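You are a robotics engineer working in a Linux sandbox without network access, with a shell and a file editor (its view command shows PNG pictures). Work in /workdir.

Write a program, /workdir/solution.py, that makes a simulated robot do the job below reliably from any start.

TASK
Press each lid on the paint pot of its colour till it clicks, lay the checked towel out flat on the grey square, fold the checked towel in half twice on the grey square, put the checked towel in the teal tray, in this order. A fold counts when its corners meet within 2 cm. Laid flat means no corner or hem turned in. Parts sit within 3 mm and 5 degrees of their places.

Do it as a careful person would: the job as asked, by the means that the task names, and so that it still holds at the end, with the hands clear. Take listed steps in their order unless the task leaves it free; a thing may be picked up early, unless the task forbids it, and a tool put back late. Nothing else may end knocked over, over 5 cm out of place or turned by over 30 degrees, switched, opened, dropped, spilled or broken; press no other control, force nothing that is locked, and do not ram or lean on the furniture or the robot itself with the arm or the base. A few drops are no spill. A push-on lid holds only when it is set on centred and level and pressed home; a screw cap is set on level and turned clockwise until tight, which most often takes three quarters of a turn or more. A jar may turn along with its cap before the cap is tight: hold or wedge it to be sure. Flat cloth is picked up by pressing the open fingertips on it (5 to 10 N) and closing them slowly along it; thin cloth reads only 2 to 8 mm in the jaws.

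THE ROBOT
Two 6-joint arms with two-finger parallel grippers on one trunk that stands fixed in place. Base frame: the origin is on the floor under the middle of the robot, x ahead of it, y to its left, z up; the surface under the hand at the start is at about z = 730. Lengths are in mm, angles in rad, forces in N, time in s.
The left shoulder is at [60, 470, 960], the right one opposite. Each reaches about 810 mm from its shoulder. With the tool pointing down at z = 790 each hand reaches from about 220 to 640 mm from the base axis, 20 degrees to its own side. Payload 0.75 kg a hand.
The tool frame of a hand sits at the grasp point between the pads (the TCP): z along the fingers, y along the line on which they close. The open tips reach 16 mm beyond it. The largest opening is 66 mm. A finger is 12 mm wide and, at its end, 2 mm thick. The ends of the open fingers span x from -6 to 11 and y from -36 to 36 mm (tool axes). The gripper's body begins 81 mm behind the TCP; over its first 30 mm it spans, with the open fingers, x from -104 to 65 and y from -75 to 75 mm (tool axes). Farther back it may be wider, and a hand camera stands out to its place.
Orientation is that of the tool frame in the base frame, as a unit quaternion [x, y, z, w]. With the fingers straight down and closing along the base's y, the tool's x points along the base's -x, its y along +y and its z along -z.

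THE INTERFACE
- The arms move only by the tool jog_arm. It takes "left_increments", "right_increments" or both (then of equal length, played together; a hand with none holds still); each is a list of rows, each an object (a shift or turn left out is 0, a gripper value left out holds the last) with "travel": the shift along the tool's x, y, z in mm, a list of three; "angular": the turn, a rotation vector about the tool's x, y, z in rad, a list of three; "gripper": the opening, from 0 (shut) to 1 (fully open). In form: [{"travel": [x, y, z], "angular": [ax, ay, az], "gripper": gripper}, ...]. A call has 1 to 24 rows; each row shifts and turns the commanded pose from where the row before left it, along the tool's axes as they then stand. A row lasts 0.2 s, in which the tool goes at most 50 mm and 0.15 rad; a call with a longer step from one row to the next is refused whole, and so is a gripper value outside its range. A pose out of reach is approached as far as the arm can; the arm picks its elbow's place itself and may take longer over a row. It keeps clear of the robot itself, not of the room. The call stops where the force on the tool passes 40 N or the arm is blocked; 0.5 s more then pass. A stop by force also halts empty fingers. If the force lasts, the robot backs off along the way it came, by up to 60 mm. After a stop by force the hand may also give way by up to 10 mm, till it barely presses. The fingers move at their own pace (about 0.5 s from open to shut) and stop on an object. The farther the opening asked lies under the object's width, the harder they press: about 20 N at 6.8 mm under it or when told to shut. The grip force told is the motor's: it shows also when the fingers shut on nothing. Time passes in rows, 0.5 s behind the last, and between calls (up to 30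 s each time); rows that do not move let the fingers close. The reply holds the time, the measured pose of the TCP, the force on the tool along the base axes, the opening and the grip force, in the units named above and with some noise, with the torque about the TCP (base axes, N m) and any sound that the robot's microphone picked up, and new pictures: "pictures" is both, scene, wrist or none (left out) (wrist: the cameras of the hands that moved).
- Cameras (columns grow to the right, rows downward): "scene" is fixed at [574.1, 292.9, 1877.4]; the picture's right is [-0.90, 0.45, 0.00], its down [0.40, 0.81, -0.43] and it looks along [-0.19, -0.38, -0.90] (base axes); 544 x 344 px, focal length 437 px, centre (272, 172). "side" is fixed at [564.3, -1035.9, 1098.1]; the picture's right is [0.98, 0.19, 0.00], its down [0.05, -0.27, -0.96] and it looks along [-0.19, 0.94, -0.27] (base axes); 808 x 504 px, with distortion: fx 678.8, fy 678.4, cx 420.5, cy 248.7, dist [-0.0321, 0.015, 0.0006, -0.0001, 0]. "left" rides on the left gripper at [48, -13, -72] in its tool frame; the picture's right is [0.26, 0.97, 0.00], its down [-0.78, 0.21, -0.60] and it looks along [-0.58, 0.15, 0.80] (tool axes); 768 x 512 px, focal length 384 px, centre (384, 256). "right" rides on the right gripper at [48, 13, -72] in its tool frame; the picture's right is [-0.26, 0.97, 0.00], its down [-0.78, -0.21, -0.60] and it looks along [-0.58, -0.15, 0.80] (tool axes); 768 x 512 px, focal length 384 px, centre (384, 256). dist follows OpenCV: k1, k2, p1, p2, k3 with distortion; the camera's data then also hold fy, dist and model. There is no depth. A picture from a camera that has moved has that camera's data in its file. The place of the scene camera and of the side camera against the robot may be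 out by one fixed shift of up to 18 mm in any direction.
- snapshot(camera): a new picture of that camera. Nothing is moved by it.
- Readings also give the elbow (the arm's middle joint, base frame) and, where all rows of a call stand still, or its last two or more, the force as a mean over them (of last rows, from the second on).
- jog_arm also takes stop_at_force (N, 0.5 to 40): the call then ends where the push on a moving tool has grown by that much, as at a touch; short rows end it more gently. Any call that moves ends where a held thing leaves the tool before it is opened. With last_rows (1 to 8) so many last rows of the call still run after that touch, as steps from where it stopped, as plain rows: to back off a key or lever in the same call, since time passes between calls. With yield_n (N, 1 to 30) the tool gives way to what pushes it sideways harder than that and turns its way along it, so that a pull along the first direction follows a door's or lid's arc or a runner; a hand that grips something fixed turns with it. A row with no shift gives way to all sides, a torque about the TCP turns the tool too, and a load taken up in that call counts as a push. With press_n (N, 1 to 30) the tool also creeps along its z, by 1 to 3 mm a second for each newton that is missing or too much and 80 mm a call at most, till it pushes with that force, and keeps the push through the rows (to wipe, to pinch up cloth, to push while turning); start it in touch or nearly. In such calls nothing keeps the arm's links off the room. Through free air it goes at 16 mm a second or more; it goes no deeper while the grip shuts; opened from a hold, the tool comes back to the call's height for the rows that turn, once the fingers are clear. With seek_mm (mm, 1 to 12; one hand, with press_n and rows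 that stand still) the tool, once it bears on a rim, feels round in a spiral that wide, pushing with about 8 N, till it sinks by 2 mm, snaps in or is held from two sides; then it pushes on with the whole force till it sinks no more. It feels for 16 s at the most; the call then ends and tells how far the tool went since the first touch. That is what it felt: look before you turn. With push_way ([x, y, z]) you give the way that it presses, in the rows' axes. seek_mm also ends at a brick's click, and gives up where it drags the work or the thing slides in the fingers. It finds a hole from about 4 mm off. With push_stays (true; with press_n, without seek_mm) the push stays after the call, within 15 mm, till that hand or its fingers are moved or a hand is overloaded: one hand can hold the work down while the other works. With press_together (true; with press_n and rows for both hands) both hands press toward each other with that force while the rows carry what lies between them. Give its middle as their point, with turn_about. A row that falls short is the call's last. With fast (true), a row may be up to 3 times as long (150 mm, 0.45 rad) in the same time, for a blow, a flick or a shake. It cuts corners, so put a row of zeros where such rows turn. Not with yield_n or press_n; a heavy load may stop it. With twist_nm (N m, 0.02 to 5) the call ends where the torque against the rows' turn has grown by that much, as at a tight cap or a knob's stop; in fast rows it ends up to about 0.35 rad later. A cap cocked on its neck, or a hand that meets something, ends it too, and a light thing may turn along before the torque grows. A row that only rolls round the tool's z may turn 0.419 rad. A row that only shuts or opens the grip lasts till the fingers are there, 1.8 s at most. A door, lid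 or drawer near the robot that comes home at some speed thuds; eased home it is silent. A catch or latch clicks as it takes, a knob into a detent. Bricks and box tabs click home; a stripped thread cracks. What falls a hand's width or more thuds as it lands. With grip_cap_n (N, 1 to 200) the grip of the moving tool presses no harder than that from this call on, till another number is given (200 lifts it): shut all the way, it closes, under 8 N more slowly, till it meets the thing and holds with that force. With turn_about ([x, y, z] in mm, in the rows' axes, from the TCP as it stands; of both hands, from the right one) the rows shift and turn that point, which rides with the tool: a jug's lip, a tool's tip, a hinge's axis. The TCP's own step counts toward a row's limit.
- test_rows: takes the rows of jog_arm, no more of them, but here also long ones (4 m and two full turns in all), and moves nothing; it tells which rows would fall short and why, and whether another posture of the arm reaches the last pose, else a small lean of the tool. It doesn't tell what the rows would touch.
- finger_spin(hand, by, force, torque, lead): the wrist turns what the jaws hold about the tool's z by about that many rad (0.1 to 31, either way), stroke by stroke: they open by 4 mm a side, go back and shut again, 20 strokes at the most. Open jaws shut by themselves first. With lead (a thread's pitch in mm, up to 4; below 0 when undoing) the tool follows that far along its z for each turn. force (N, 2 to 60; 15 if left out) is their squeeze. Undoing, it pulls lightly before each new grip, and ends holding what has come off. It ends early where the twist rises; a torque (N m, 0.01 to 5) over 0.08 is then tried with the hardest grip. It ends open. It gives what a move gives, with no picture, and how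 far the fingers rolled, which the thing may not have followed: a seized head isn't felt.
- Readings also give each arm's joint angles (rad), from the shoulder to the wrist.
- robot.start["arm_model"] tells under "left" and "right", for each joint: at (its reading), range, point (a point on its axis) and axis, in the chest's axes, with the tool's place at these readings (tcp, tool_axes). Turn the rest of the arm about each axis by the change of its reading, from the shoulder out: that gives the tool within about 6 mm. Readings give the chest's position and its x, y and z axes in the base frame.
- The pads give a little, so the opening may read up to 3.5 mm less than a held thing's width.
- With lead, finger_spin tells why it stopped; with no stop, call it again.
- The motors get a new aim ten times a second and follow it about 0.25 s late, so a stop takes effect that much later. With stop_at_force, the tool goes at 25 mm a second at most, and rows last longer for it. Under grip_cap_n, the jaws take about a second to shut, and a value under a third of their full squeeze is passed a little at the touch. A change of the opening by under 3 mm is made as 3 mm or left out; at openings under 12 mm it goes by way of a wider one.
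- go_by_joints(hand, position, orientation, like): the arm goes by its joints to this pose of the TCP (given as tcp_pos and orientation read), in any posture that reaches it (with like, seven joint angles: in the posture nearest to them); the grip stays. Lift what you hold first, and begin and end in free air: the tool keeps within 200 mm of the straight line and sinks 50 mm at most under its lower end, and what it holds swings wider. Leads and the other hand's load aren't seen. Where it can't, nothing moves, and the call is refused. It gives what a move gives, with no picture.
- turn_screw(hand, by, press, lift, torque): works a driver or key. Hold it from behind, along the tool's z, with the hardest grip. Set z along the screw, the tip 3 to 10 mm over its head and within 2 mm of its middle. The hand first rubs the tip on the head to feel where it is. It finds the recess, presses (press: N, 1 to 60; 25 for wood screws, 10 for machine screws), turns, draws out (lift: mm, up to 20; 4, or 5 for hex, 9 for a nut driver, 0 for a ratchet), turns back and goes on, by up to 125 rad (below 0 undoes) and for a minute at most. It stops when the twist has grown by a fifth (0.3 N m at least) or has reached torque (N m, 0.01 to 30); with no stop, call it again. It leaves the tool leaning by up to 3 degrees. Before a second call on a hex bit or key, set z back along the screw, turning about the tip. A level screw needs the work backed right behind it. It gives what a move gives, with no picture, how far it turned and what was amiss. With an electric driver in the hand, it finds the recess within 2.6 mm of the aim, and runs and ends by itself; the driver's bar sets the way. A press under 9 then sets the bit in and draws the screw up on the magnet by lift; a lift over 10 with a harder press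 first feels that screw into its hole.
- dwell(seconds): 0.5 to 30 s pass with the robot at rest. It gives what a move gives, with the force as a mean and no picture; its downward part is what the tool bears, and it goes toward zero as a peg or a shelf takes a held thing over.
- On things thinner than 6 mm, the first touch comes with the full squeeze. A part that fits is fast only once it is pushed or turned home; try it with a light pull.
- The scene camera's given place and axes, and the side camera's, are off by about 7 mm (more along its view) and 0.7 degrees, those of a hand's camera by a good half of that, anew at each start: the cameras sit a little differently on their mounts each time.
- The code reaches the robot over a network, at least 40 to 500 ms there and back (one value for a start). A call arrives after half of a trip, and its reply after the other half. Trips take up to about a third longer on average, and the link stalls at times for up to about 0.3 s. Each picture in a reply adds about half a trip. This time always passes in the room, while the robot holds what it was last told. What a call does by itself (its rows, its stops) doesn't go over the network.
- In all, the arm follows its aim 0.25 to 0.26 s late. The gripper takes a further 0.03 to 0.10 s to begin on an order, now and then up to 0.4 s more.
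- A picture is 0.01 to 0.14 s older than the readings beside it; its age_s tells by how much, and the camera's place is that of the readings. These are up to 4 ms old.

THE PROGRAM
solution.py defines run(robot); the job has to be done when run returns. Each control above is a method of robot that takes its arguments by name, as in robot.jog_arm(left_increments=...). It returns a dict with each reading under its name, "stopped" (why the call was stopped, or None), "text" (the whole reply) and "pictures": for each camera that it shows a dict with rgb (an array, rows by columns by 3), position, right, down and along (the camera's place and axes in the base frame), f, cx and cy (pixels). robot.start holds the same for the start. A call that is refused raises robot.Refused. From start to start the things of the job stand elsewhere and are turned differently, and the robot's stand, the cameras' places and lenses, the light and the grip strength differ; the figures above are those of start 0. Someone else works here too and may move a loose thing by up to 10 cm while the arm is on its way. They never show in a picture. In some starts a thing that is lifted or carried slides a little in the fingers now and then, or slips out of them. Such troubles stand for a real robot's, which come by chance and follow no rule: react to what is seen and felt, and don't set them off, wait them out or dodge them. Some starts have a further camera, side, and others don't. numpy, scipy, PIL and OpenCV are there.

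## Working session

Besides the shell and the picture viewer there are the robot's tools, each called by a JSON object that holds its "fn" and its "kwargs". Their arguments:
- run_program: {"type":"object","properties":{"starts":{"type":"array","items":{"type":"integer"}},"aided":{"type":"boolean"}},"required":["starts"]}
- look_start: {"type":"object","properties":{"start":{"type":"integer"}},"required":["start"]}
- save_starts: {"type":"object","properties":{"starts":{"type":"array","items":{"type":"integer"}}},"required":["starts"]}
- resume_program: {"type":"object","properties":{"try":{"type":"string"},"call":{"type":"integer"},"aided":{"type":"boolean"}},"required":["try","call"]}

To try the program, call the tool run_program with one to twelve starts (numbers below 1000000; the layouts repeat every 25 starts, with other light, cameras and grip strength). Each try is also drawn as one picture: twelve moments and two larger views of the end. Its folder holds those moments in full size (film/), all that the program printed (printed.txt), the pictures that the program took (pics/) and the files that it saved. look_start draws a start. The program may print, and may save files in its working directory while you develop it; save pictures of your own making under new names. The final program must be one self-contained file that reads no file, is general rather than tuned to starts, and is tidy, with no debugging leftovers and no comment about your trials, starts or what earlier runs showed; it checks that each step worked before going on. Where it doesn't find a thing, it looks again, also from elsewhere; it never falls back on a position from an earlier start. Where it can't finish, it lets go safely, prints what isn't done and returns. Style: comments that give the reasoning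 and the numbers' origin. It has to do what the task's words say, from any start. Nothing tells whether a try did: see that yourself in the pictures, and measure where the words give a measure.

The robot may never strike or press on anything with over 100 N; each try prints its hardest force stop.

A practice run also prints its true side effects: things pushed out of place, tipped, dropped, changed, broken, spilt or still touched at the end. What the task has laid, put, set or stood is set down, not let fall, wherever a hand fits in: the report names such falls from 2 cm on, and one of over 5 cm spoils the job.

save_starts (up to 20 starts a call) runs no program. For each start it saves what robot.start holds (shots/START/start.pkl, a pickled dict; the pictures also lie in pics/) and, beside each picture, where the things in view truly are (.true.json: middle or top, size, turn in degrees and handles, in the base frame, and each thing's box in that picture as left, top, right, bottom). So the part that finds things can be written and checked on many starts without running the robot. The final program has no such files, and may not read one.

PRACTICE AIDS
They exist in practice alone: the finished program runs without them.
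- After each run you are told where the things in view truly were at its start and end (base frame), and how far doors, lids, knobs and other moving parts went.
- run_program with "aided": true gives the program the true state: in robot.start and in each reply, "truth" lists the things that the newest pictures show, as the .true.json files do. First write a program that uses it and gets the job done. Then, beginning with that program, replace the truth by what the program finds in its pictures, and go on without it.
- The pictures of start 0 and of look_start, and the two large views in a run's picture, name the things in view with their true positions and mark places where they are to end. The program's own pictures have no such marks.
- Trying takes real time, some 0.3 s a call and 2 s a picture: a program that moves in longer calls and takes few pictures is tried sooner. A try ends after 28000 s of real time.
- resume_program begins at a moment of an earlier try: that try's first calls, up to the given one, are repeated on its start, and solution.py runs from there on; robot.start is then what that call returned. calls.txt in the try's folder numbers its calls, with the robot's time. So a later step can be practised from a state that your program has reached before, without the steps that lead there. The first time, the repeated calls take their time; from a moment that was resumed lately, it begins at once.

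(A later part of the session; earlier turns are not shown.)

```bash
cd /workdir; cat src/a_head.py src/b_arm.py
```

```text
"""Lids onto the paint pots; towel laid flat, folded twice and put in the tray.

Lengths are in mm and angles in degrees unless a name says otherwise. A hand's
pose is the point between its fingertips and the tool's axes, both as they
truly are: each arm is first calibrated on the grid of the grey square.
"""
from collections import namedtuple
from functools import cached_property
from itertools import permutations, product

import cv2
import numpy as np
from scipy import ndimage
from scipy.optimize import least_squares
from scipy.spatial.transform import Rotation

TABLE = 730.0
UP = np.array([0.0, 0.0, 1.0])
TIP = 16.0  # the fingertips lie this far beyond the TCP
OPEN = 66.0  # the widest opening

# Sizes of the things, measured in the pictures.
SQUARE = np.array([500.0, 560.0])  # the grey square, along x and y
GRID = 50.0  # the pitch of its grid ...
GRID_START = np.array([35.0, 40.0])  # ... and its first lines, from the near right corner


class Unfinished(Exception):
    """A step cannot be completed."""


# ---------------------------------------------------------------- geometry

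def vec(*values):
    return np.array(values, float)


def at(xy, z):
    return vec(xy[0], xy[1], z)


def norm(v):
    return float(np.linalg.norm(v))


def unit(v):
    return np.asarray(v, float) / max(norm(v), 1e-9)


def across(v):
    """The plane vector v turned a quarter turn to the left."""
    return vec(-v[1], v[0])


def bearing(v):
    return float(np.degrees(np.arctan2(v[1], v[0])))


def heading(angle):
    return vec(np.cos(np.radians(angle)), np.sin(np.radians(angle)))


def wrap(value, period=360.0):
    return (value + period / 2) % period - period / 2


def turn(rotvec):
    return Rotation.from_rotvec(rotvec).as_matrix()


def rotvec(matrix):
    return Rotation.from_matrix(matrix).as_rotvec()


def tool(yaw, lean=0.0, towards=None):
    """Tool axes with the hand camera facing yaw and the tips swung out by lean.

    The tips swing towards yaw unless told otherwise, which keeps both at one height.
    """
    axis = -across(heading(yaw if towards is None else towards))
    return (turn(at(axis, 0) * np.radians(lean)) @ turn(UP * np.radians(yaw))
            @ np.diag([-1.0, 1.0, -1.0]))


def tilt_and_yaw(axes):
    """Tool axes split into a turn about a level axis (x and y, rad) and the yaw of the upright hand."""
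    axis = np.cross(-UP, axes[:, 2])
    tilt = unit(axis) * np.arctan2(norm(axis), -axes[2, 2])
    return tilt[:2], bearing(-(turn(-tilt) @ axes)[:2, 0])


def white_of(pixels):
    """The colour of white under this light: the mean of the brighter, nearly grey pixels."""
    pixels = pixels.reshape(-1, 3)
    level = pixels.mean(1)
    greyish = (np.ptp(pixels, axis=1) < 0.22 * level) & (pixels.max(1) < 252)
    if greyish.sum() < 50:
        return np.full(3, 200.0)
    pixels, level = pixels[greyish], level[greyish]
    return pixels[level >= np.percentile(level, 70)].mean(0)


class View:
    """A picture with its camera's pose."""

    def __init__(self, picture):
        self.rgb = np.asarray(picture["rgb"])
        self.f = float(picture["f"])
        self.centre = vec(picture["cx"], picture["cy"]) - 0.5  # pixel middles are whole numbers here
        self.position = np.array(picture["position"], float)
        self.axes = np.column_stack([picture["right"], picture["down"], picture["along"]]).astype(float)
        self.free = np.ones(self.rgb.shape[:2], bool)  # pixels that the robot does not hide
        self.white = white_of(self.rgb[::4, ::4].astype(np.float32))
        self.classes = None  # what it shows of the towel, once worked out

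    def project(self, points):
        local = (np.asarray(points, float) - self.position) @ self.axes
        return local[..., :2] / np.maximum(local[..., 2:], 1e-3) * self.f + self.centre

    def hide(self, hulls):
        """Mark what lies behind the convex hulls of these sets of points as not seen."""
        hidden = np.zeros(self.free.shape, np.uint8)
        for hull in hulls:
            local = (hull - self.position) @ self.axes
            edges = np.concatenate([local + (other - local) * t for other in local for t in np.linspace(0, 1, 9)])
            edges = edges[edges[:, 2] > 4]  # the part in front of the lens
            if len(edges):
                outline = edges[:, :2] / edges[:, 2:] * self.f + self.centre
                cv2.fillConvexPoly(hidden, cv2.convexHull(outline.astype(np.int32)), 1)
        self.free &= hidden == 0

    def rays(self, pixels):
        plane = (np.asarray(pixels, float) - self.centre) / self.f
        return np.concatenate([plane, np.ones_like(plane[..., :1])], -1) @ self.axes.T

    def on_plane(self, pixels, z):
        rays = self.rays(pixels)
        return self.position[:2] + rays[..., :2] * (z - self.position[2]) / np.minimum(rays[..., 2:], -1e-3)

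    def pixels(self):
        rows, cols = np.indices(self.rgb.shape[:2])
        return np.dstack([cols, rows])

    @staticmethod
    def cells(low, high, cell, z):
        """Points of the plane z between two corners, indexed [x, y]."""
        x, y = np.meshgrid(np.arange(low[0], high[0], cell), np.arange(low[1], high[1], cell), indexing="ij")
        return np.dstack([x, y, np.full_like(x, z)])

    def sample(self, image, points):
        """An image of this view's size at the pixels of points; 0 outside."""
        uv = np.clip(self.project(points), -9, 9999).astype(np.float32)
        return cv2.remap(np.asarray(image, np.float32), uv if uv.ndim == 3 else uv[None], None, cv2.INTER_LINEAR)

    def from_above(self, low, high, cell=1.0, z=TABLE):
        """The plane z between two corners, and which of its cells are seen."""
        points = self.cells(low, high, cell, z)
        return self.sample(self.rgb, points), self.sample(self.free, points) > 0.99

# ---------------------------------------------------------------- the arms

JOINTS = [0, 1, 3, 4, 5, 6]  # the third of the seven readings belongs to no joint
# How far off the calibration's unknowns are likely to be: six joint zeros, the
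# hand camera's turn and shift on its mount, and the shift of the whole arm.
SPREAD = np.r_[np.radians([1.5, 0.5, 0.6, 3, 2.5, 3]), np.radians([0.4] * 3), [4.0] * 3, 15, 15, 1.5]
# How far each joint trails its command, measured by stepping it to and fro.
FRICTION = np.radians([0.1, 0.3, 0.38, 0.15, 0.18, 0.1])
# From shoulder to wrist the links are 606 mm long. Short of 580 the elbow keeps
# enough bend to be steered, and short of 550 enough for fine work.
STRETCH, EASY_STRETCH = 580.0, 550.0
ROLL = 160.0  # the hand turns half a turn either way from the arm's bearing; this leaves a margin


class Arm:
    """One arm's kinematics, and the errors that lie between its readings and the truth."""

    def __init__(self, name, start):
        model = start["arm_model"][name]
        chest = np.array(start["chest position"], float)
        self.name = name
        self.axis = np.array([unit(model["axis"][j]) for j in JOINTS])
        self.point = np.array([model["point"][j] for j in JOINTS]) + chest
        self.zero = np.array([model["at"][j] for j in JOINTS])
        self.range = np.array([model["range"][j] for j in JOINTS])
        self.tcp = np.array(model["tcp"]) + chest
        self.axes = Rotation.from_matrix(model["tool_axes"]).as_matrix()
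        self.shoulder = self.point[1]
        self.error = np.zeros(len(SPREAD))
        self.sightings = []
        self.lead = np.zeros(6)  # by how much each joint's command is ahead of the joint
        self.update(start)

    def update(self, reply):
        self.read_tcp = np.array(reply[self.name + "_tcp_pos"], float)
        self.read_axes = Rotation.from_quat(reply[self.name + "_orientation"]).as_matrix()
        self.joints = np.array(reply[self.name + "_joint angles"], float)[JOINTS]
        self.elbow = np.array(reply[self.name + "_elbow"], float)
        self.width = reply[self.name + "_gripper_width"]
        self.squeeze = reply[self.name + "_grip_force"]
        self.force = np.array(reply[self.name + "_ft_force"], float)

    def forward(self, joints):
        """The TCP, the tool's axes and the Jacobian at these joint angles."""
        spin, shift, axes, points = np.eye(3), np.zeros(3), [], []
        steps = turn(self.axis * (joints - self.zero)[:, None])
        for axis, point, step in zip(self.axis, self.point, steps):
            axes.append(spin @ axis)
            points.append(spin @ point + shift)
            shift = shift + spin @ (point - step @ point)
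            spin = spin @ step
        tcp = spin @ self.tcp + shift
        return tcp, spin @ self.axes, np.vstack([np.cross(axes, tcp - np.array(points)).T, np.transpose(axes)])

    def inverse(self, tcp, axes):
        """Joint angles for a pose, elbow up, or None where it is out of reach."""
        way = tcp - 200 * axes[:, 2] - self.shoulder  # the wrist lies 200 mm behind the TCP
        waist = np.arctan2(way[1], way[0])
        roll = np.radians(wrap(bearing(axes[:2, 1]) - 90 - np.degrees(waist)))
        joints = vec(waist * self.axis[0, 2], 0.4, 1.7, 0, 1.0, roll * -self.axis[0, 2])
        weight = np.repeat([1.0, 200.0], 3)
        for _ in range(40):
            here, here_axes, jacobian = self.forward(joints)
            miss = np.r_[tcp - here, rotvec(axes @ here_axes.T)] * weight
            if norm(miss) < 0.02:
                inside = np.all((joints > self.range[:, 0]) & (joints < self.range[:, 1]))
                return joints if inside else None
            jacobian = jacobian * weight[:, None]
            step = np.linalg.solve(jacobian.T @ jacobian + 4 * np.eye(6), jacobian.T @ miss)
            joints = joints + step * min(1.0, 0.4 / np.abs(step).max())
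        return None

    def correction(self, joints, error=None):
        """The turn and shift that take a read pose to the true one at these joint angles."""
        error = self.error if error is None else error
        tcp, axes, _ = self.forward(joints)
        true_tcp, true_axes, _ = self.forward(joints + error[:6])
        spin = true_axes @ axes.T
        return spin, true_tcp + error[12:] - spin @ tcp

    def pose(self):
        spin, shift = self.correction(self.joints)
        axes = spin @ self.read_axes
        return spin @ self.read_tcp + shift + TIP * axes[:, 2], axes

    @property
    def tip(self):
        return self.pose()[0]

    def as_read(self, tip, axes):
        """What TCP and axes will read when the hand truly has this pose."""
        tcp = tip - TIP * axes[:, 2]
        joints = self.inverse(tcp - self.error[12:], axes)
        spin, shift = self.correction(self.joints if joints is None else joints - self.error[:6])
        return spin.T @ (tcp - shift), spin.T @ axes

    def with_lead(self, poses):
        """The commands for a run of read poses: each joint is led by its friction, the way it is to go."""
        commands, last = [], None
        for tcp, axes in poses:
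            joints = self.inverse(tcp, axes)
            if joints is not None:
                # The shoulder's friction grows with its load, and so with the reach.
                friction = FRICTION + np.eye(6)[1] * np.radians(0.0017) * norm((tcp - self.shoulder)[:2])
                if last is not None:
                    # A very small turn takes up only part of the lead, so that it cannot overshoot by much.
                    self.lead = np.clip(self.lead + 4 * (joints - last), -friction, friction)
                last = joints
            twist = self.forward(self.joints if last is None else last)[2] @ self.lead
            commands.append((tcp + twist[:3], turn(twist[3:]) @ axes))
        return commands

    def stretch(self, tip, axes):
        return norm(tip - (200 + TIP) * axes[:, 2] - self.shoulder)

    def lean_for(self, tip, stretch=STRETCH):
        """The least lean with which the arm reaches tip."""
        needed = [self.stretch(tip, tool(self.bearing(tip), lean)) for lean in range(71)]
        return next((lean for lean, s in enumerate(needed) if s < stretch), int(np.argmin(needed)))

    def eased(self, tcp, axes, stretch):
        """The pose leaned about the fingertips until it needs no more than this stretch: a straight elbow locks."""
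        tip = tcp + TIP * axes[:, 2]
        outward = turn(at(-across(heading(self.bearing(tip))), 0) * np.radians(0.25))
        while stretch < self.stretch(tip, axes) > self.stretch(tip, outward @ axes):
            axes = outward @ axes
        return tip - TIP * axes[:, 2], axes

    def distance(self, points):
        return np.linalg.norm(points[..., :2] - self.shoulder[:2], axis=-1)

    def bearing(self, point):
        return bearing(np.asarray(point)[:2] - self.shoulder[:2])

    def reaching(self, tip, yaw=None):
        """A pose at tip, as upright as the reach allows and as near to yaw as the wrist's stops do."""
        towards = self.bearing(tip)
        roll = 0.0 if yaw is None else np.clip(wrap(yaw - towards), -ROLL, ROLL)
        return tip, tool(towards + roll, self.lean_for(tip), towards)

    def ends(self, start, end):
        """Two poses as position, tilt and yaw (rad), the yaw going the long way if the wrist's stop is in the short."""
        (tilt, yaw), (end_tilt, end_yaw) = tilt_and_yaw(start[1]), tilt_and_yaw(end[1])
        change, swing = wrap(end_yaw - yaw), self.bearing(end[0]) - self.bearing(start[0])
        if abs(change - swing) > 15:
            change = wrap(end_yaw - self.bearing(end[0])) - wrap(yaw - self.bearing(start[0])) + swing
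        return np.r_[start[0], tilt, np.radians(yaw)], np.r_[end[0], end_tilt, np.radians(yaw + change)]

    def camera(self, reading, error=None):
        """The hand camera's true position and axes, from the readings that came with a picture."""
        error = self.error if error is None else error
        joints, hand_axes, position, axes = reading
        spin, shift = self.correction(joints, error)
        return (spin @ (position + hand_axes @ error[9:12]) + shift,
                spin @ turn(hand_axes @ error[6:9]) @ axes)

    def hulls(self):
        """Sets of points whose convex hulls cover the fingers, the hand and the forearm."""
        tip, axes = self.pose()
        fingers = [[(x, side * (self.width / 2 + y), z - TIP) for z, xs, ys in FINGER for x in xs for y in ys]
                   for side in (-1, 1)]
        ball = 55 * np.vstack([np.eye(3), -np.eye(3)])
        forearm = np.vstack([tip - (200 + TIP) * axes[:, 2] + ball, self.elbow + ball])
        return [tip + np.array(points) @ axes.T for points in fingers + [HULL]] + [forearm]

    def view(self, picture, other):
        """A hand camera's picture with its true pose, and its fingers and the other arm masked out."""
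        view = View(picture)
        view.reading = (self.joints, self.read_axes, view.position, view.axes)
        view.position, view.axes = self.camera(view.reading)
        view.tip, view.hand_axes = self.pose()
        view.hide(self.hulls()[:2] + other.hulls())
        return view

    def calibrate(self, reading=None, position=None, axes=None):
        """Refit the errors, with one more sighting of where the camera truly was."""
        if reading is not None:
            self.sightings.append((reading, position, axes))

        def misses(scaled):
            out = [scaled]
            for reading, position, axes in self.sightings:
                model_position, model_axes = self.camera(reading, scaled * SPREAD)
                # The grid gives the camera to about 0.5 mm and 0.1 degrees.
                out += [(model_position - position) / 0.5, np.degrees(rotvec(model_axes @ axes.T)) / 0.1]
            return np.concatenate(out)

        self.error = least_squares(misses, self.error / SPREAD, loss="soft_l1", f_scale=3.0).x * SPREAD


# The fingers widen from the tips to their roots: tool z, then the spans in x and y.
FINGER = [(17.5, (-7.5, 9), (-1.5, 4)), (-45, (-34, 36), (-1.5, 24)), (-80, (-34, 36), (-1.5, 40))]

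# The hand's outermost points in tool axes, from the fingertips: the box on its
# bracket, the finger rail, the camera and the wrist.
HULL = np.array([(x, side * y, z) for side in (-1, 1) for xs, y, zs in (
    ((-110, -65), 25, (-100, -151)), ((-22, 22), 75, (-97, -127)), ((65,), 30, (-78, -104)),
    ((-35, 35), 35, (-160, -230))) for x in xs for z in zs])
# The room: the wall and its sill in x from the square's corner; the robot's own bench.
WALL, SILL, SILL_Z = 515.0, 462.0, 900.0
BENCH_X, BENCH_Z = 178.0, 832.0
OVER_ALL = 850.0  # fingertips at this height clear everything on the counter


class Rig:
    """Both arms, moved by their true poses."""

    def __init__(self, robot):
        self.robot = robot
        self.left, self.right = Arm("left", robot.start), Arm("right", robot.start)
        self.corner = None  # the grey square's near right corner
        self.scene_corner = None  # the same, as the scene camera has it
        self.snaps = 0  # how many have been heard

    def jog(self, rows, **options):
        """Play rows, given for each arm, in calls of at most 24."""
        count = max(len(r) for r in rows.values())
        for first in range(0, count, 24):
            reply = self.robot.jog_arm(
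                **{arm.name + "_increments": r[first:first + 24] for arm, r in rows.items()}, **options)
            self.left.update(reply)
            self.right.update(reply)
            self.snaps += any(line.startswith("heard") and ("snap" in line or "click" in line)
                              for line in reply["text"].splitlines())
            trace(self, rows, reply, options)
            if reply["stopped"]:
                for arm in rows:  # a stop sets the command to where the hand is
                    arm.lead = np.zeros(6)
                break
        return reply

    def move(self, paths, step=45.0, width=None, rest=0, **options):
        """Take each arm through its poses, starting from where it is read to be.

        The arms pass their n-th poses together; step is the most that a row of 0.2 s goes.
        """
        paths = {arm: path if isinstance(path, list) else [path] for arm, path in paths.items()}
        legs = [dict(zip(paths, goals)) for goals in zip(*paths.values())]
        poses = {arm: [(arm.read_tcp, arm.read_axes)] for arm in paths}
        for leg in legs:
            self.extend(poses, {arm: arm.as_read(*goal) for arm, goal in leg.items()}, step, 0.13, STRETCH + 12)
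        if len(legs) > 1 and any(arm.inverse(*pose) is None for arm in poses for pose in poses[arm]):
            # Rows are relative, so one that falls short would shift all later legs: start each afresh.
            for leg in legs:
                reply = self.move(leg, step, width, rest * (leg is legs[-1]), **options)
                if reply["stopped"]:
                    break
            return reply
        led = {arm: arm.with_lead(poses[arm]) for arm in paths}
        commands = {arm: led[arm][:1] for arm in paths}
        for goals in list(zip(*led.values()))[1:]:
            self.extend(commands, dict(zip(led, goals)), 49.9, 0.145, np.inf)  # the limits of a row
        rows = {arm: [{"travel": (axes.T @ (next_tcp - tcp)).tolist(), "angular": rotvec(axes.T @ next_axes).tolist()}
                      for (tcp, axes), (next_tcp, next_axes) in zip(path, path[1:])] + [{} for _ in range(rest)]
                for arm, path in commands.items()}
        if width is not None:
            for arm_rows in rows.values():
                arm_rows[0]["gripper"] = width / OPEN
        return self.jog(rows, **options)

    @staticmethod
    def extend(paths, goals, step, radians, stretch):
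        """Continue each arm's list of poses to its goal, all in the same number of even steps."""
        ends = {arm: arm.ends(path[-1], goals[arm]) for arm, path in paths.items()}
        count = int(max(np.ceil(max(norm((end - start)[:3]) / step, norm((end - start)[3:]) / radians, 0.5))
                        for start, end in ends.values()))
        while True:
            more = {arm: [arm.eased(x[:3], turn(at(x[3:5], 0)) @ tool(np.degrees(x[5])), stretch)
                          for x in np.linspace(start, end, count + 1)] for arm, (start, end) in ends.items()}
            if count > 200 or all(norm(rotvec(a[1].T @ b[1])) <= radians
                                  for path in more.values() for a, b in zip(path, path[1:])):
                break
            count += 1
        for arm, path in more.items():
            paths[arm] += path[1:]

    def settle(self, poses, within=2.0, degrees=1.0, tries=5, **options):
        """Joint friction leaves a hand some mm short: ask for the rest until it is there."""
        for attempt in range(tries + 1):
            off = {}
            for arm, (tip, axes) in poses.items():
                here, here_axes = arm.pose()
                if norm(tip - here) > within or np.degrees(norm(rotvec(axes @ here_axes.T))) > degrees:
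                    off[arm] = (tip, axes)
            if not off or attempt == tries:
                return not off
            self.move(off, step=20.0, **options)

    def room(self, arm, tip, axes):
        """By how many mm a pose is clear of the furniture and of the arm's own limits."""
        tcp = tip - TIP * axes[:, 2]
        joints = arm.inverse(tcp, axes)
        if joints is None:
            return -100.0
        x, _, z = (tip + HULL @ axes.T).T
        ahead = self.corner[0] + np.where(z > SILL_Z - 20, SILL, WALL) - x
        behind = np.maximum(x - BENCH_X, z - BENCH_Z) + 8  # the robot keeps off its bench by itself
        stops = np.minimum(joints - arm.range[:, 0], arm.range[:, 1] - joints)
        return min(ahead.min(), behind.min(), z.min() - 755,  # the tray's rim
                   600 - arm.stretch(tip, axes),
                   2 * np.degrees(stops.min()), np.degrees(abs(joints[4])))  # a straight wrist cannot be steered

    def best_axes(self, arm, tip, options):
        """Of (cost, axes) options the cheapest that has room at tip and on the last 45 mm before it."""
        best, least = None, np.inf
        for cost, axes in sorted(options, key=lambda option: option[0]):
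            if cost < least:
                room = min(self.room(arm, tip - back * axes[:, 2], axes) for back in (0, 45))
                cost += 6 * max(0.0, 14 - room) + 30 * max(0.0, 5 - room)
                cost += max(0.0, arm.stretch(tip, axes) - EASY_STRETCH)
                if cost < least:
                    best, least = axes, cost
        return best

    def level(self, arm, tip, yaw):
        """The most upright pose at tip with both fingertips at one height."""
        return tip, self.best_axes(arm, tip, [(abs(lean), tool(yaw, lean)) for lean in range(-45, 46, 3)])

    def press(self, arm, rows, force, **options):
        """Play rows while pushing straight down."""
        return self.jog({arm: rows}, press_n=force, push_way=(arm.pose()[1].T @ -UP).tolist(), **options)

    def travel(self, arm, tip, axes, height=OVER_ALL, **options):
        """Go to a pose over the top of things, turning the hand only well away from sill and bench."""
        def stage(point):
            return vec(np.clip(point[0], 270, self.corner[0] + 300), point[1], max(point[2], height))

        here, here_axes = arm.pose()
        path = [(here - np.clip(height - here[2], 0, 45) * here_axes[:, 2], here_axes), (stage(here), here_axes),
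                (stage(tip), axes), (tip, axes)]
        path = [pose for pose, before in zip(path, [(here, here_axes)] + path)
                if norm(pose[0] - before[0]) > 1 or pose[1] is not before[1]]
        return self.move({arm: path}, **options)

    def grip(self, arms, *widths, **options):
        return self.jog({arm: [{"gripper": w / OPEN} for w in widths] for arm in arms}, **options)

    def look(self, arm):
        """A picture from a hand at rest."""
        reply = self.jog({arm: [{}]}, pictures="wrist")
        return arm.view(reply["pictures"][arm.name], self.right if arm is self.left else self.left)

    def overview(self):
        """A picture from the scene camera, shifted to agree with the arms and with these masked out."""
        view = View(self.robot.snapshot(camera="scene")["pictures"]["scene"])
        if self.scene_corner is not None:
            view.position += at(self.corner - self.scene_corner, 0)
            view.hide(self.left.hulls() + self.right.hulls())
        return view
```

```bash
cd /workdir; cat src/g_towel.py
```

```text
# ---------------------------------------------------------------- handling cloth

SIGHT = unit(vec(-0.26, 0, 1.04))  # the middle of the part of the picture that the fingers leave free
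JAWS = 50.0  # the opening that a pinch begins with; from under 40 the stiff cloth raises no pleat
# How far from its shoulder a hand can work on the counter, and how far it can carry things 130 mm or more above it.
REACH, HIGH_REACH = 665.0, 738.0
SQUEEZE = 16.0  # with a set force the jaws close on against the friction of the counter; without, they stall


class Hands:
    """Looking at cloth, pinching it, carrying it and letting it go."""

    def __init__(self, rig):
        self.rig, self.left, self.right = rig, rig.left, rig.right
        self.tray = None
        self.twist = {}  # for each hand that holds cloth: its yaw less the bearing that the cloth has from it

    def spot(self, x, y, height=0.0):
        return at(self.rig.corner + (x, y), TABLE + height)

    def in_reach(self, x, y, way, reach=REACH):
        """x and y from the square's corner, moved along way until the right hand reaches them."""
        place = vec(x, y)
        while self.right.distance(self.spot(*place)) > reach and norm(place - (x, y)) < 300:
            place += 5 * vec(*way)
        return place

    def park(self, arm):
        tip = self.spot(70, 520, 270) if arm is self.left else self.spot(70, -330, 250)
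        if norm(arm.tip - tip) > 30:
            self.rig.travel(arm, *arm.reaching(tip), width=OPEN)

    def view_of(self, arm, point, distance, yaw):
        """A picture with point in the free part, from as straight above as the arm reaches."""
        poses = []
        for lean in range(0, 51, 5):
            axes = tool(yaw, lean, arm.bearing(point))
            tip = at(point, TABLE) - axes @ (LENS + distance * SIGHT)
            poses.append((min(self.rig.room(arm, tip, axes), 20), -lean, tip, axes))
            if poses[-1][0] == 20:
                break
        self.rig.travel(arm, *max(poses, key=lambda pose: pose[:2])[2:], height=TABLE + 90, width=OPEN)
        return self.rig.look(arm)

    def outline(self, arm, point, yaw=0.0, distance=470, most=4):
        """Look at point, and on from there until all of the towel is seen."""
        views = []
        while point is not None and len(views) < most:
            views.append(self.view_of(arm, point, distance, yaw))
            outline = Outline(views, self.rig.corner, self.tray)
            point = outline.beyond([other.tip for other in self.twist])
        debug(outline, views)
        return outline

    # ---- taking hold

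    def touch(self, arm, middle, axes, opening, force, above=0.0):
        """Bring the fingertips down on cloth and press; from 4 mm above a single layer the press finds it."""
        self.rig.travel(arm, at(middle, TABLE + 45 + above), axes, height=TABLE + 90, width=opening)
        for height, step in ((15, 12), (4, 8)):
            if self.rig.move({arm: (at(middle, TABLE + height + above), axes)}, step=step, stop_at_force=16)["stopped"]:
                break
        self.rig.press(arm, [{}] * 4, force)

    @staticmethod
    def stroke(arm, shift, widths):
        """Rows that shift the hand along the counter in even steps, one for each opening (None keeps the last)."""
        travel = (arm.pose()[1].T @ at(shift / len(widths), 0)).tolist()
        return [{"travel": travel} if width is None else {"travel": travel, "gripper": width / OPEN} for width in widths]

    def pinch(self, arm, middle, axes, way, opening=JAWS):
        """Press both fingertips on the cloth and shut them; tells whether they hold it."""
        self.touch(arm, middle, axes, opening, 8)
        self.rig.press(arm, [{"gripper": 0.0}, {}, {}], 8, grip_cap_n=SQUEEZE)
        return self.caught(arm, axes, way)

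    def astride(self, arm, point, way, roll):
        """Axes with the jaws along way, and the finger that lies behind set lower by roll."""
        options = [(abs(lean) + abs(wrap(yaw - arm.bearing(point))) / 10,
                    turn(at(-across(way), 0) * np.radians(roll)) @ tool(yaw, lean))
                   for yaw in bearing(way) + vec(-90, 90) for lean in range(-48, 49, 4)]
        return self.rig.best_axes(arm, at(point, TABLE), options)

    def pinch_edge(self, arm, edge, inward, depth, roll):
        """Pinch all layers at an edge: one finger pins them depth inside it, the other shoves them up from the counter.

        A plain pinch takes the top layer alone. The roll makes up for the layers under the inner finger.
        """
        opening = depth + 10
        axes = self.astride(arm, edge + depth * inward, inward, roll)
        self.touch(arm, edge + (depth - opening / 2) * inward, axes, opening, 10, 2)
        # The jaws take four rows to shut; meanwhile the hand follows, so that the inner finger stands still.
        self.rig.press(arm, self.stroke(arm, opening / 2 * inward, [0] * 4) + [{}, {}], 10, grip_cap_n=SQUEEZE)
        return self.caught(arm, axes, bearing(inward))

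    def caught(self, arm, axes, way):
        """Lift a pinch off the counter, and note how it holds the cloth if it does."""
        self.rig.move({arm: (arm.tip + 16 * UP, axes)}, step=10, width=0)
        say('PINCH', arm.name, arm.tip[:2] - self.rig.corner, 'twist', int(wrap(tilt_and_yaw(axes)[1] - way)), arm.width, arm.squeeze)
        if self.holds(arm):
            self.twist[arm] = wrap(tilt_and_yaw(axes)[1] - way)
        return arm in self.twist

    @staticmethod
    def holds(*arms):
        """A pleat reads from 1.5 mm for one layer to 14 for four."""
        return all(0.8 < arm.width < 20 for arm in arms)

    def hold_for(self, arm, outline, wish, way):
        """The hand's pose for a pinch near wish, its pleat along way if that can be. Both fingers have to find cloth."""
        inside = morph(outline.mask, cv2.MORPH_ERODE, 4)
        shifts = np.mgrid[-24:25:2, -24:25:2].reshape(2, -1).T
        other = (self.right if arm is self.left else self.left).hulls()[2]
        options, middles = [], {}
        for twist in (1 if arm is self.left else -1) * np.arange(-45, 121, 15):  # the wrist can keep these on the way
            yaw = way + twist
            feet = np.array([jaw * (JAWS / 2) * across(heading(yaw)) + end * heading(yaw)
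                             for jaw in (-1, 1) for end in (-3, 3)])
            costs = np.linalg.norm(shifts, axis=1) + 50 * ~outline.value(inside, (wish + shifts)[:, None] + feet).all(1)
            for lean in range(-49, 50, 7):
                axes = tool(yaw, lean)
                apart = np.linalg.norm((at(wish, TABLE) + HULL @ axes.T)[:, None] - other, axis=2).min()
                middles[id(axes)] = wish + shifts[costs.argmin()]
                options.append((costs.min() + 25 * abs(np.sin(np.radians(twist))) + abs(twist) / 20 + abs(lean) / 3
                                + 2 * max(0, 70 - apart), axes))
        axes = self.rig.best_axes(arm, at(wish, TABLE), options)
        return middles[id(axes)], axes

    def take(self, arm, tip, hem=None):
        """Look at a tip from nearby, for it may have been moved, and pinch it; deeper at each try.

        With the direction of a hem, the pleat runs along that and has to be of one layer.
        """
        for deeper in (0, 7, 14):
            towards = arm.bearing(tip.point)
            yaw = towards + np.clip(wrap(bearing(tip.inward) - towards), -120, 120)
            outline = self.outline(arm, tip.point + 20 * tip.inward, yaw, 260, 1)
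            near = [other for other in outline.handles() if norm(other.point - tip.point) < 50]
            if not near:
                return False
            tip = min(near, key=lambda other: norm(other.point - tip.point) + 3 * other.error)
            if hem is None:  # any nearer to the tip, and that stays bent
                way, wish = bearing(tip.inward), tip.point + (43 + deeper) * tip.inward
            else:
                side = across(hem) * np.sign(across(hem) @ tip.inward)
                way, wish = bearing(hem), tip.point + (30 + deeper) * hem + (36 + deeper / 2) * side
            middle, axes = self.hold_for(arm, outline, wish, way)
            say('TIP', tip.point - self.rig.corner, type(tip).__name__, int(way), 'hem' if hem is not None else '', 'shift', middle - wish)
            if self.pinch(arm, middle, axes, way):
                if hem is None or arm.width < 3.8 or deeper:
                    return True
                self.let_go(arm)
        return False

    # ---- sliding

    def slide(self, arm, point, shift, opening, above=0.0):
        """Press the open fingertips on the cloth and draw it along; pressed layers slide as one. Gives how far it went."""
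        options = [(abs(lean) + abs(aside) / 3, tool(bearing(shift) + half + aside, lean))
                   for lean in range(-45, 46, 3) for half in (0, 180) for aside in (-30, 0, 30)]
        self.touch(arm, point, self.rig.best_axes(arm, at(point + shift, TABLE), options), opening, 6, above)
        start, shift = arm.tip, shift + 6 * unit(shift)  # the soft arm stays that much behind
        self.rig.press(arm, self.stroke(arm, shift, [None] * int(2 + norm(shift) / 12)) + [{}], 6)
        shift = (arm.tip - start)[:2]
        self.withdraw(arm)
        return shift

    def drag(self, outline, shift):
        """Draw the towel along from just inside its leading edge: it slides like a plate."""
        way = unit(shift)
        ray = outline.points.mean(0) + np.outer(np.arange(0, 300, 3), way)
        feet = ray[:, None] + np.outer((-1, 1), OPEN / 2 * across(way))
        good = outline.value(morph(outline.mask, cv2.MORPH_ERODE, 20), feet).all(1)
        good &= self.tray.outside(np.hstack([feet, feet + shift])).min(1) > 25
        good &= (ray + shift)[:, 0] > BENCH_X + 50
        self.park(self.right)
        self.slide(self.left, ray[np.flatnonzero(good).max(initial=0)], shift, OPEN, 2)

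    # ---- carrying

    def held(self, arm, tip, way):
        """A pose at tip in which the held cloth has the bearing way; level if near the counter."""
        yaw, towards = way + self.twist[arm], arm.bearing(tip)
        if tip[2] < TABLE + 12 and abs(wrap(yaw - towards)) < ROLL:
            return self.rig.level(arm, tip, yaw)
        pose = arm.reaching(tip, yaw)
        if self.rig.room(arm, *pose) > 12:
            return pose
        yaw = tilt_and_yaw(pose[1])[1]
        return tip, self.rig.best_axes(arm, tip, [(abs(lean) + abs(aside) / 7, tool(yaw, lean, towards + aside))
                                                  for lean in range(-20, 66, 5) for aside in range(-40, 41, 20)])

    def carry(self, ways, stations, gap=0.0, step=25):
        """Carry the cloth through stations (x, y, height).

        ways gives the cloth's bearing from each hand; a second hand keeps gap from the first, that way.
        """
        offset = gap * heading(next(iter(ways.values())))
        for *place, height in stations:
            poses = {arm: self.held(arm, self.spot(*(place + k * offset), height), way)
                     for k, (arm, way) in enumerate(ways.items())}
            if not self.shift(poses, step):
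                return False
        return True

    def shift(self, poses, step):
        """Move the hands that hold cloth; tells whether they got there and still hold it."""
        for _ in range(4):  # a pleat that settles in the jaws stops the call just as one that leaves them
            stopped = self.rig.move(poses, step=step)["stopped"]
            if not stopped or "left the tool" not in stopped or not self.holds(*poses):
                break
        return not stopped and self.holds(*poses)

    def lift(self, height):
        return self.shift({arm: (at(arm.tip, TABLE + height), arm.pose()[1]) for arm in self.twist}, 25)

    def gap(self):
        return norm(self.left.tip - self.right.tip)

    def stretch(self):
        """Draw the hands apart until the cloth between them is taut, and give the gap at which it just is."""
        arms, pulls = (self.left, self.right), []
        while self.gap() < norm(TOWEL) and self.holds(*arms) and len(pulls) < 30:
            way = unit(self.left.tip - self.right.tip)
            self.rig.move({arm: (arm.tip + side * 6 * way, arm.pose()[1]) for arm, side in zip(arms, (1, -1))}, step=6)
            pulls.append((self.right.force - self.left.force) @ way)
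            if pulls[-1] > min(min(pulls) + 7, 22):  # the least pull read is the joints' friction
                break
        say('TAUT', round(self.gap()), np.array(pulls))
        return self.gap() - 7

    # ---- letting go

    def smooth_down(self, shifts, farther=0.0):
        """Open the fingers while they press and shift outward, which draws each pleat flat; then draw on farther."""
        for arm, shift in shifts.items():
            self.rig.press(arm, [{}] * 4, 7)
            rows = self.stroke(arm, shift, [*np.linspace(0, JAWS, 5)[1:], None])
            if farther:
                rows += self.stroke(arm, farther * unit(shift), [None] * 4)
            self.rig.press(arm, rows + [{}], 7, push_stays=True, grip_cap_n=200)
        self.withdraw(*shifts)

    def unhook(self, arm, point, outward, opening, above=0.0):
        """An edge stays bent back after a pinch: one finger pins the cloth at point, the other sweeps the edge flat."""
        self.touch(arm, point, self.astride(arm, point, outward, 6), 0, 8, 5 + above)
        self.rig.press(arm, self.stroke(arm, opening / 2 * outward, np.linspace(0, opening, 5)[1:]) + [{}, {}], 8,
                       grip_cap_n=200)
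        self.withdraw(arm)

    def let_go(self, *arms, opening=JAWS):
        """Set down what these hands hold, or all hands, and open them."""
        arms = arms or list(self.twist)
        for arm in arms:
            if self.holds(arm) and arm.tip[2] > TABLE + 50:
                way = tilt_and_yaw(arm.pose()[1])[1] - self.twist[arm]
                self.rig.move({arm: self.held(arm, at(arm.tip, TABLE + 35), way)}, step=25, stop_at_force=20)
        if arms:
            self.rig.grip(arms, opening)
            self.withdraw(*arms)

    def withdraw(self, *arms):
        self.rig.move({arm: (arm.tip + 70 * UP, arm.pose()[1]) for arm in arms}, step=20)
        for arm in arms:
            self.twist.pop(arm, None)
```

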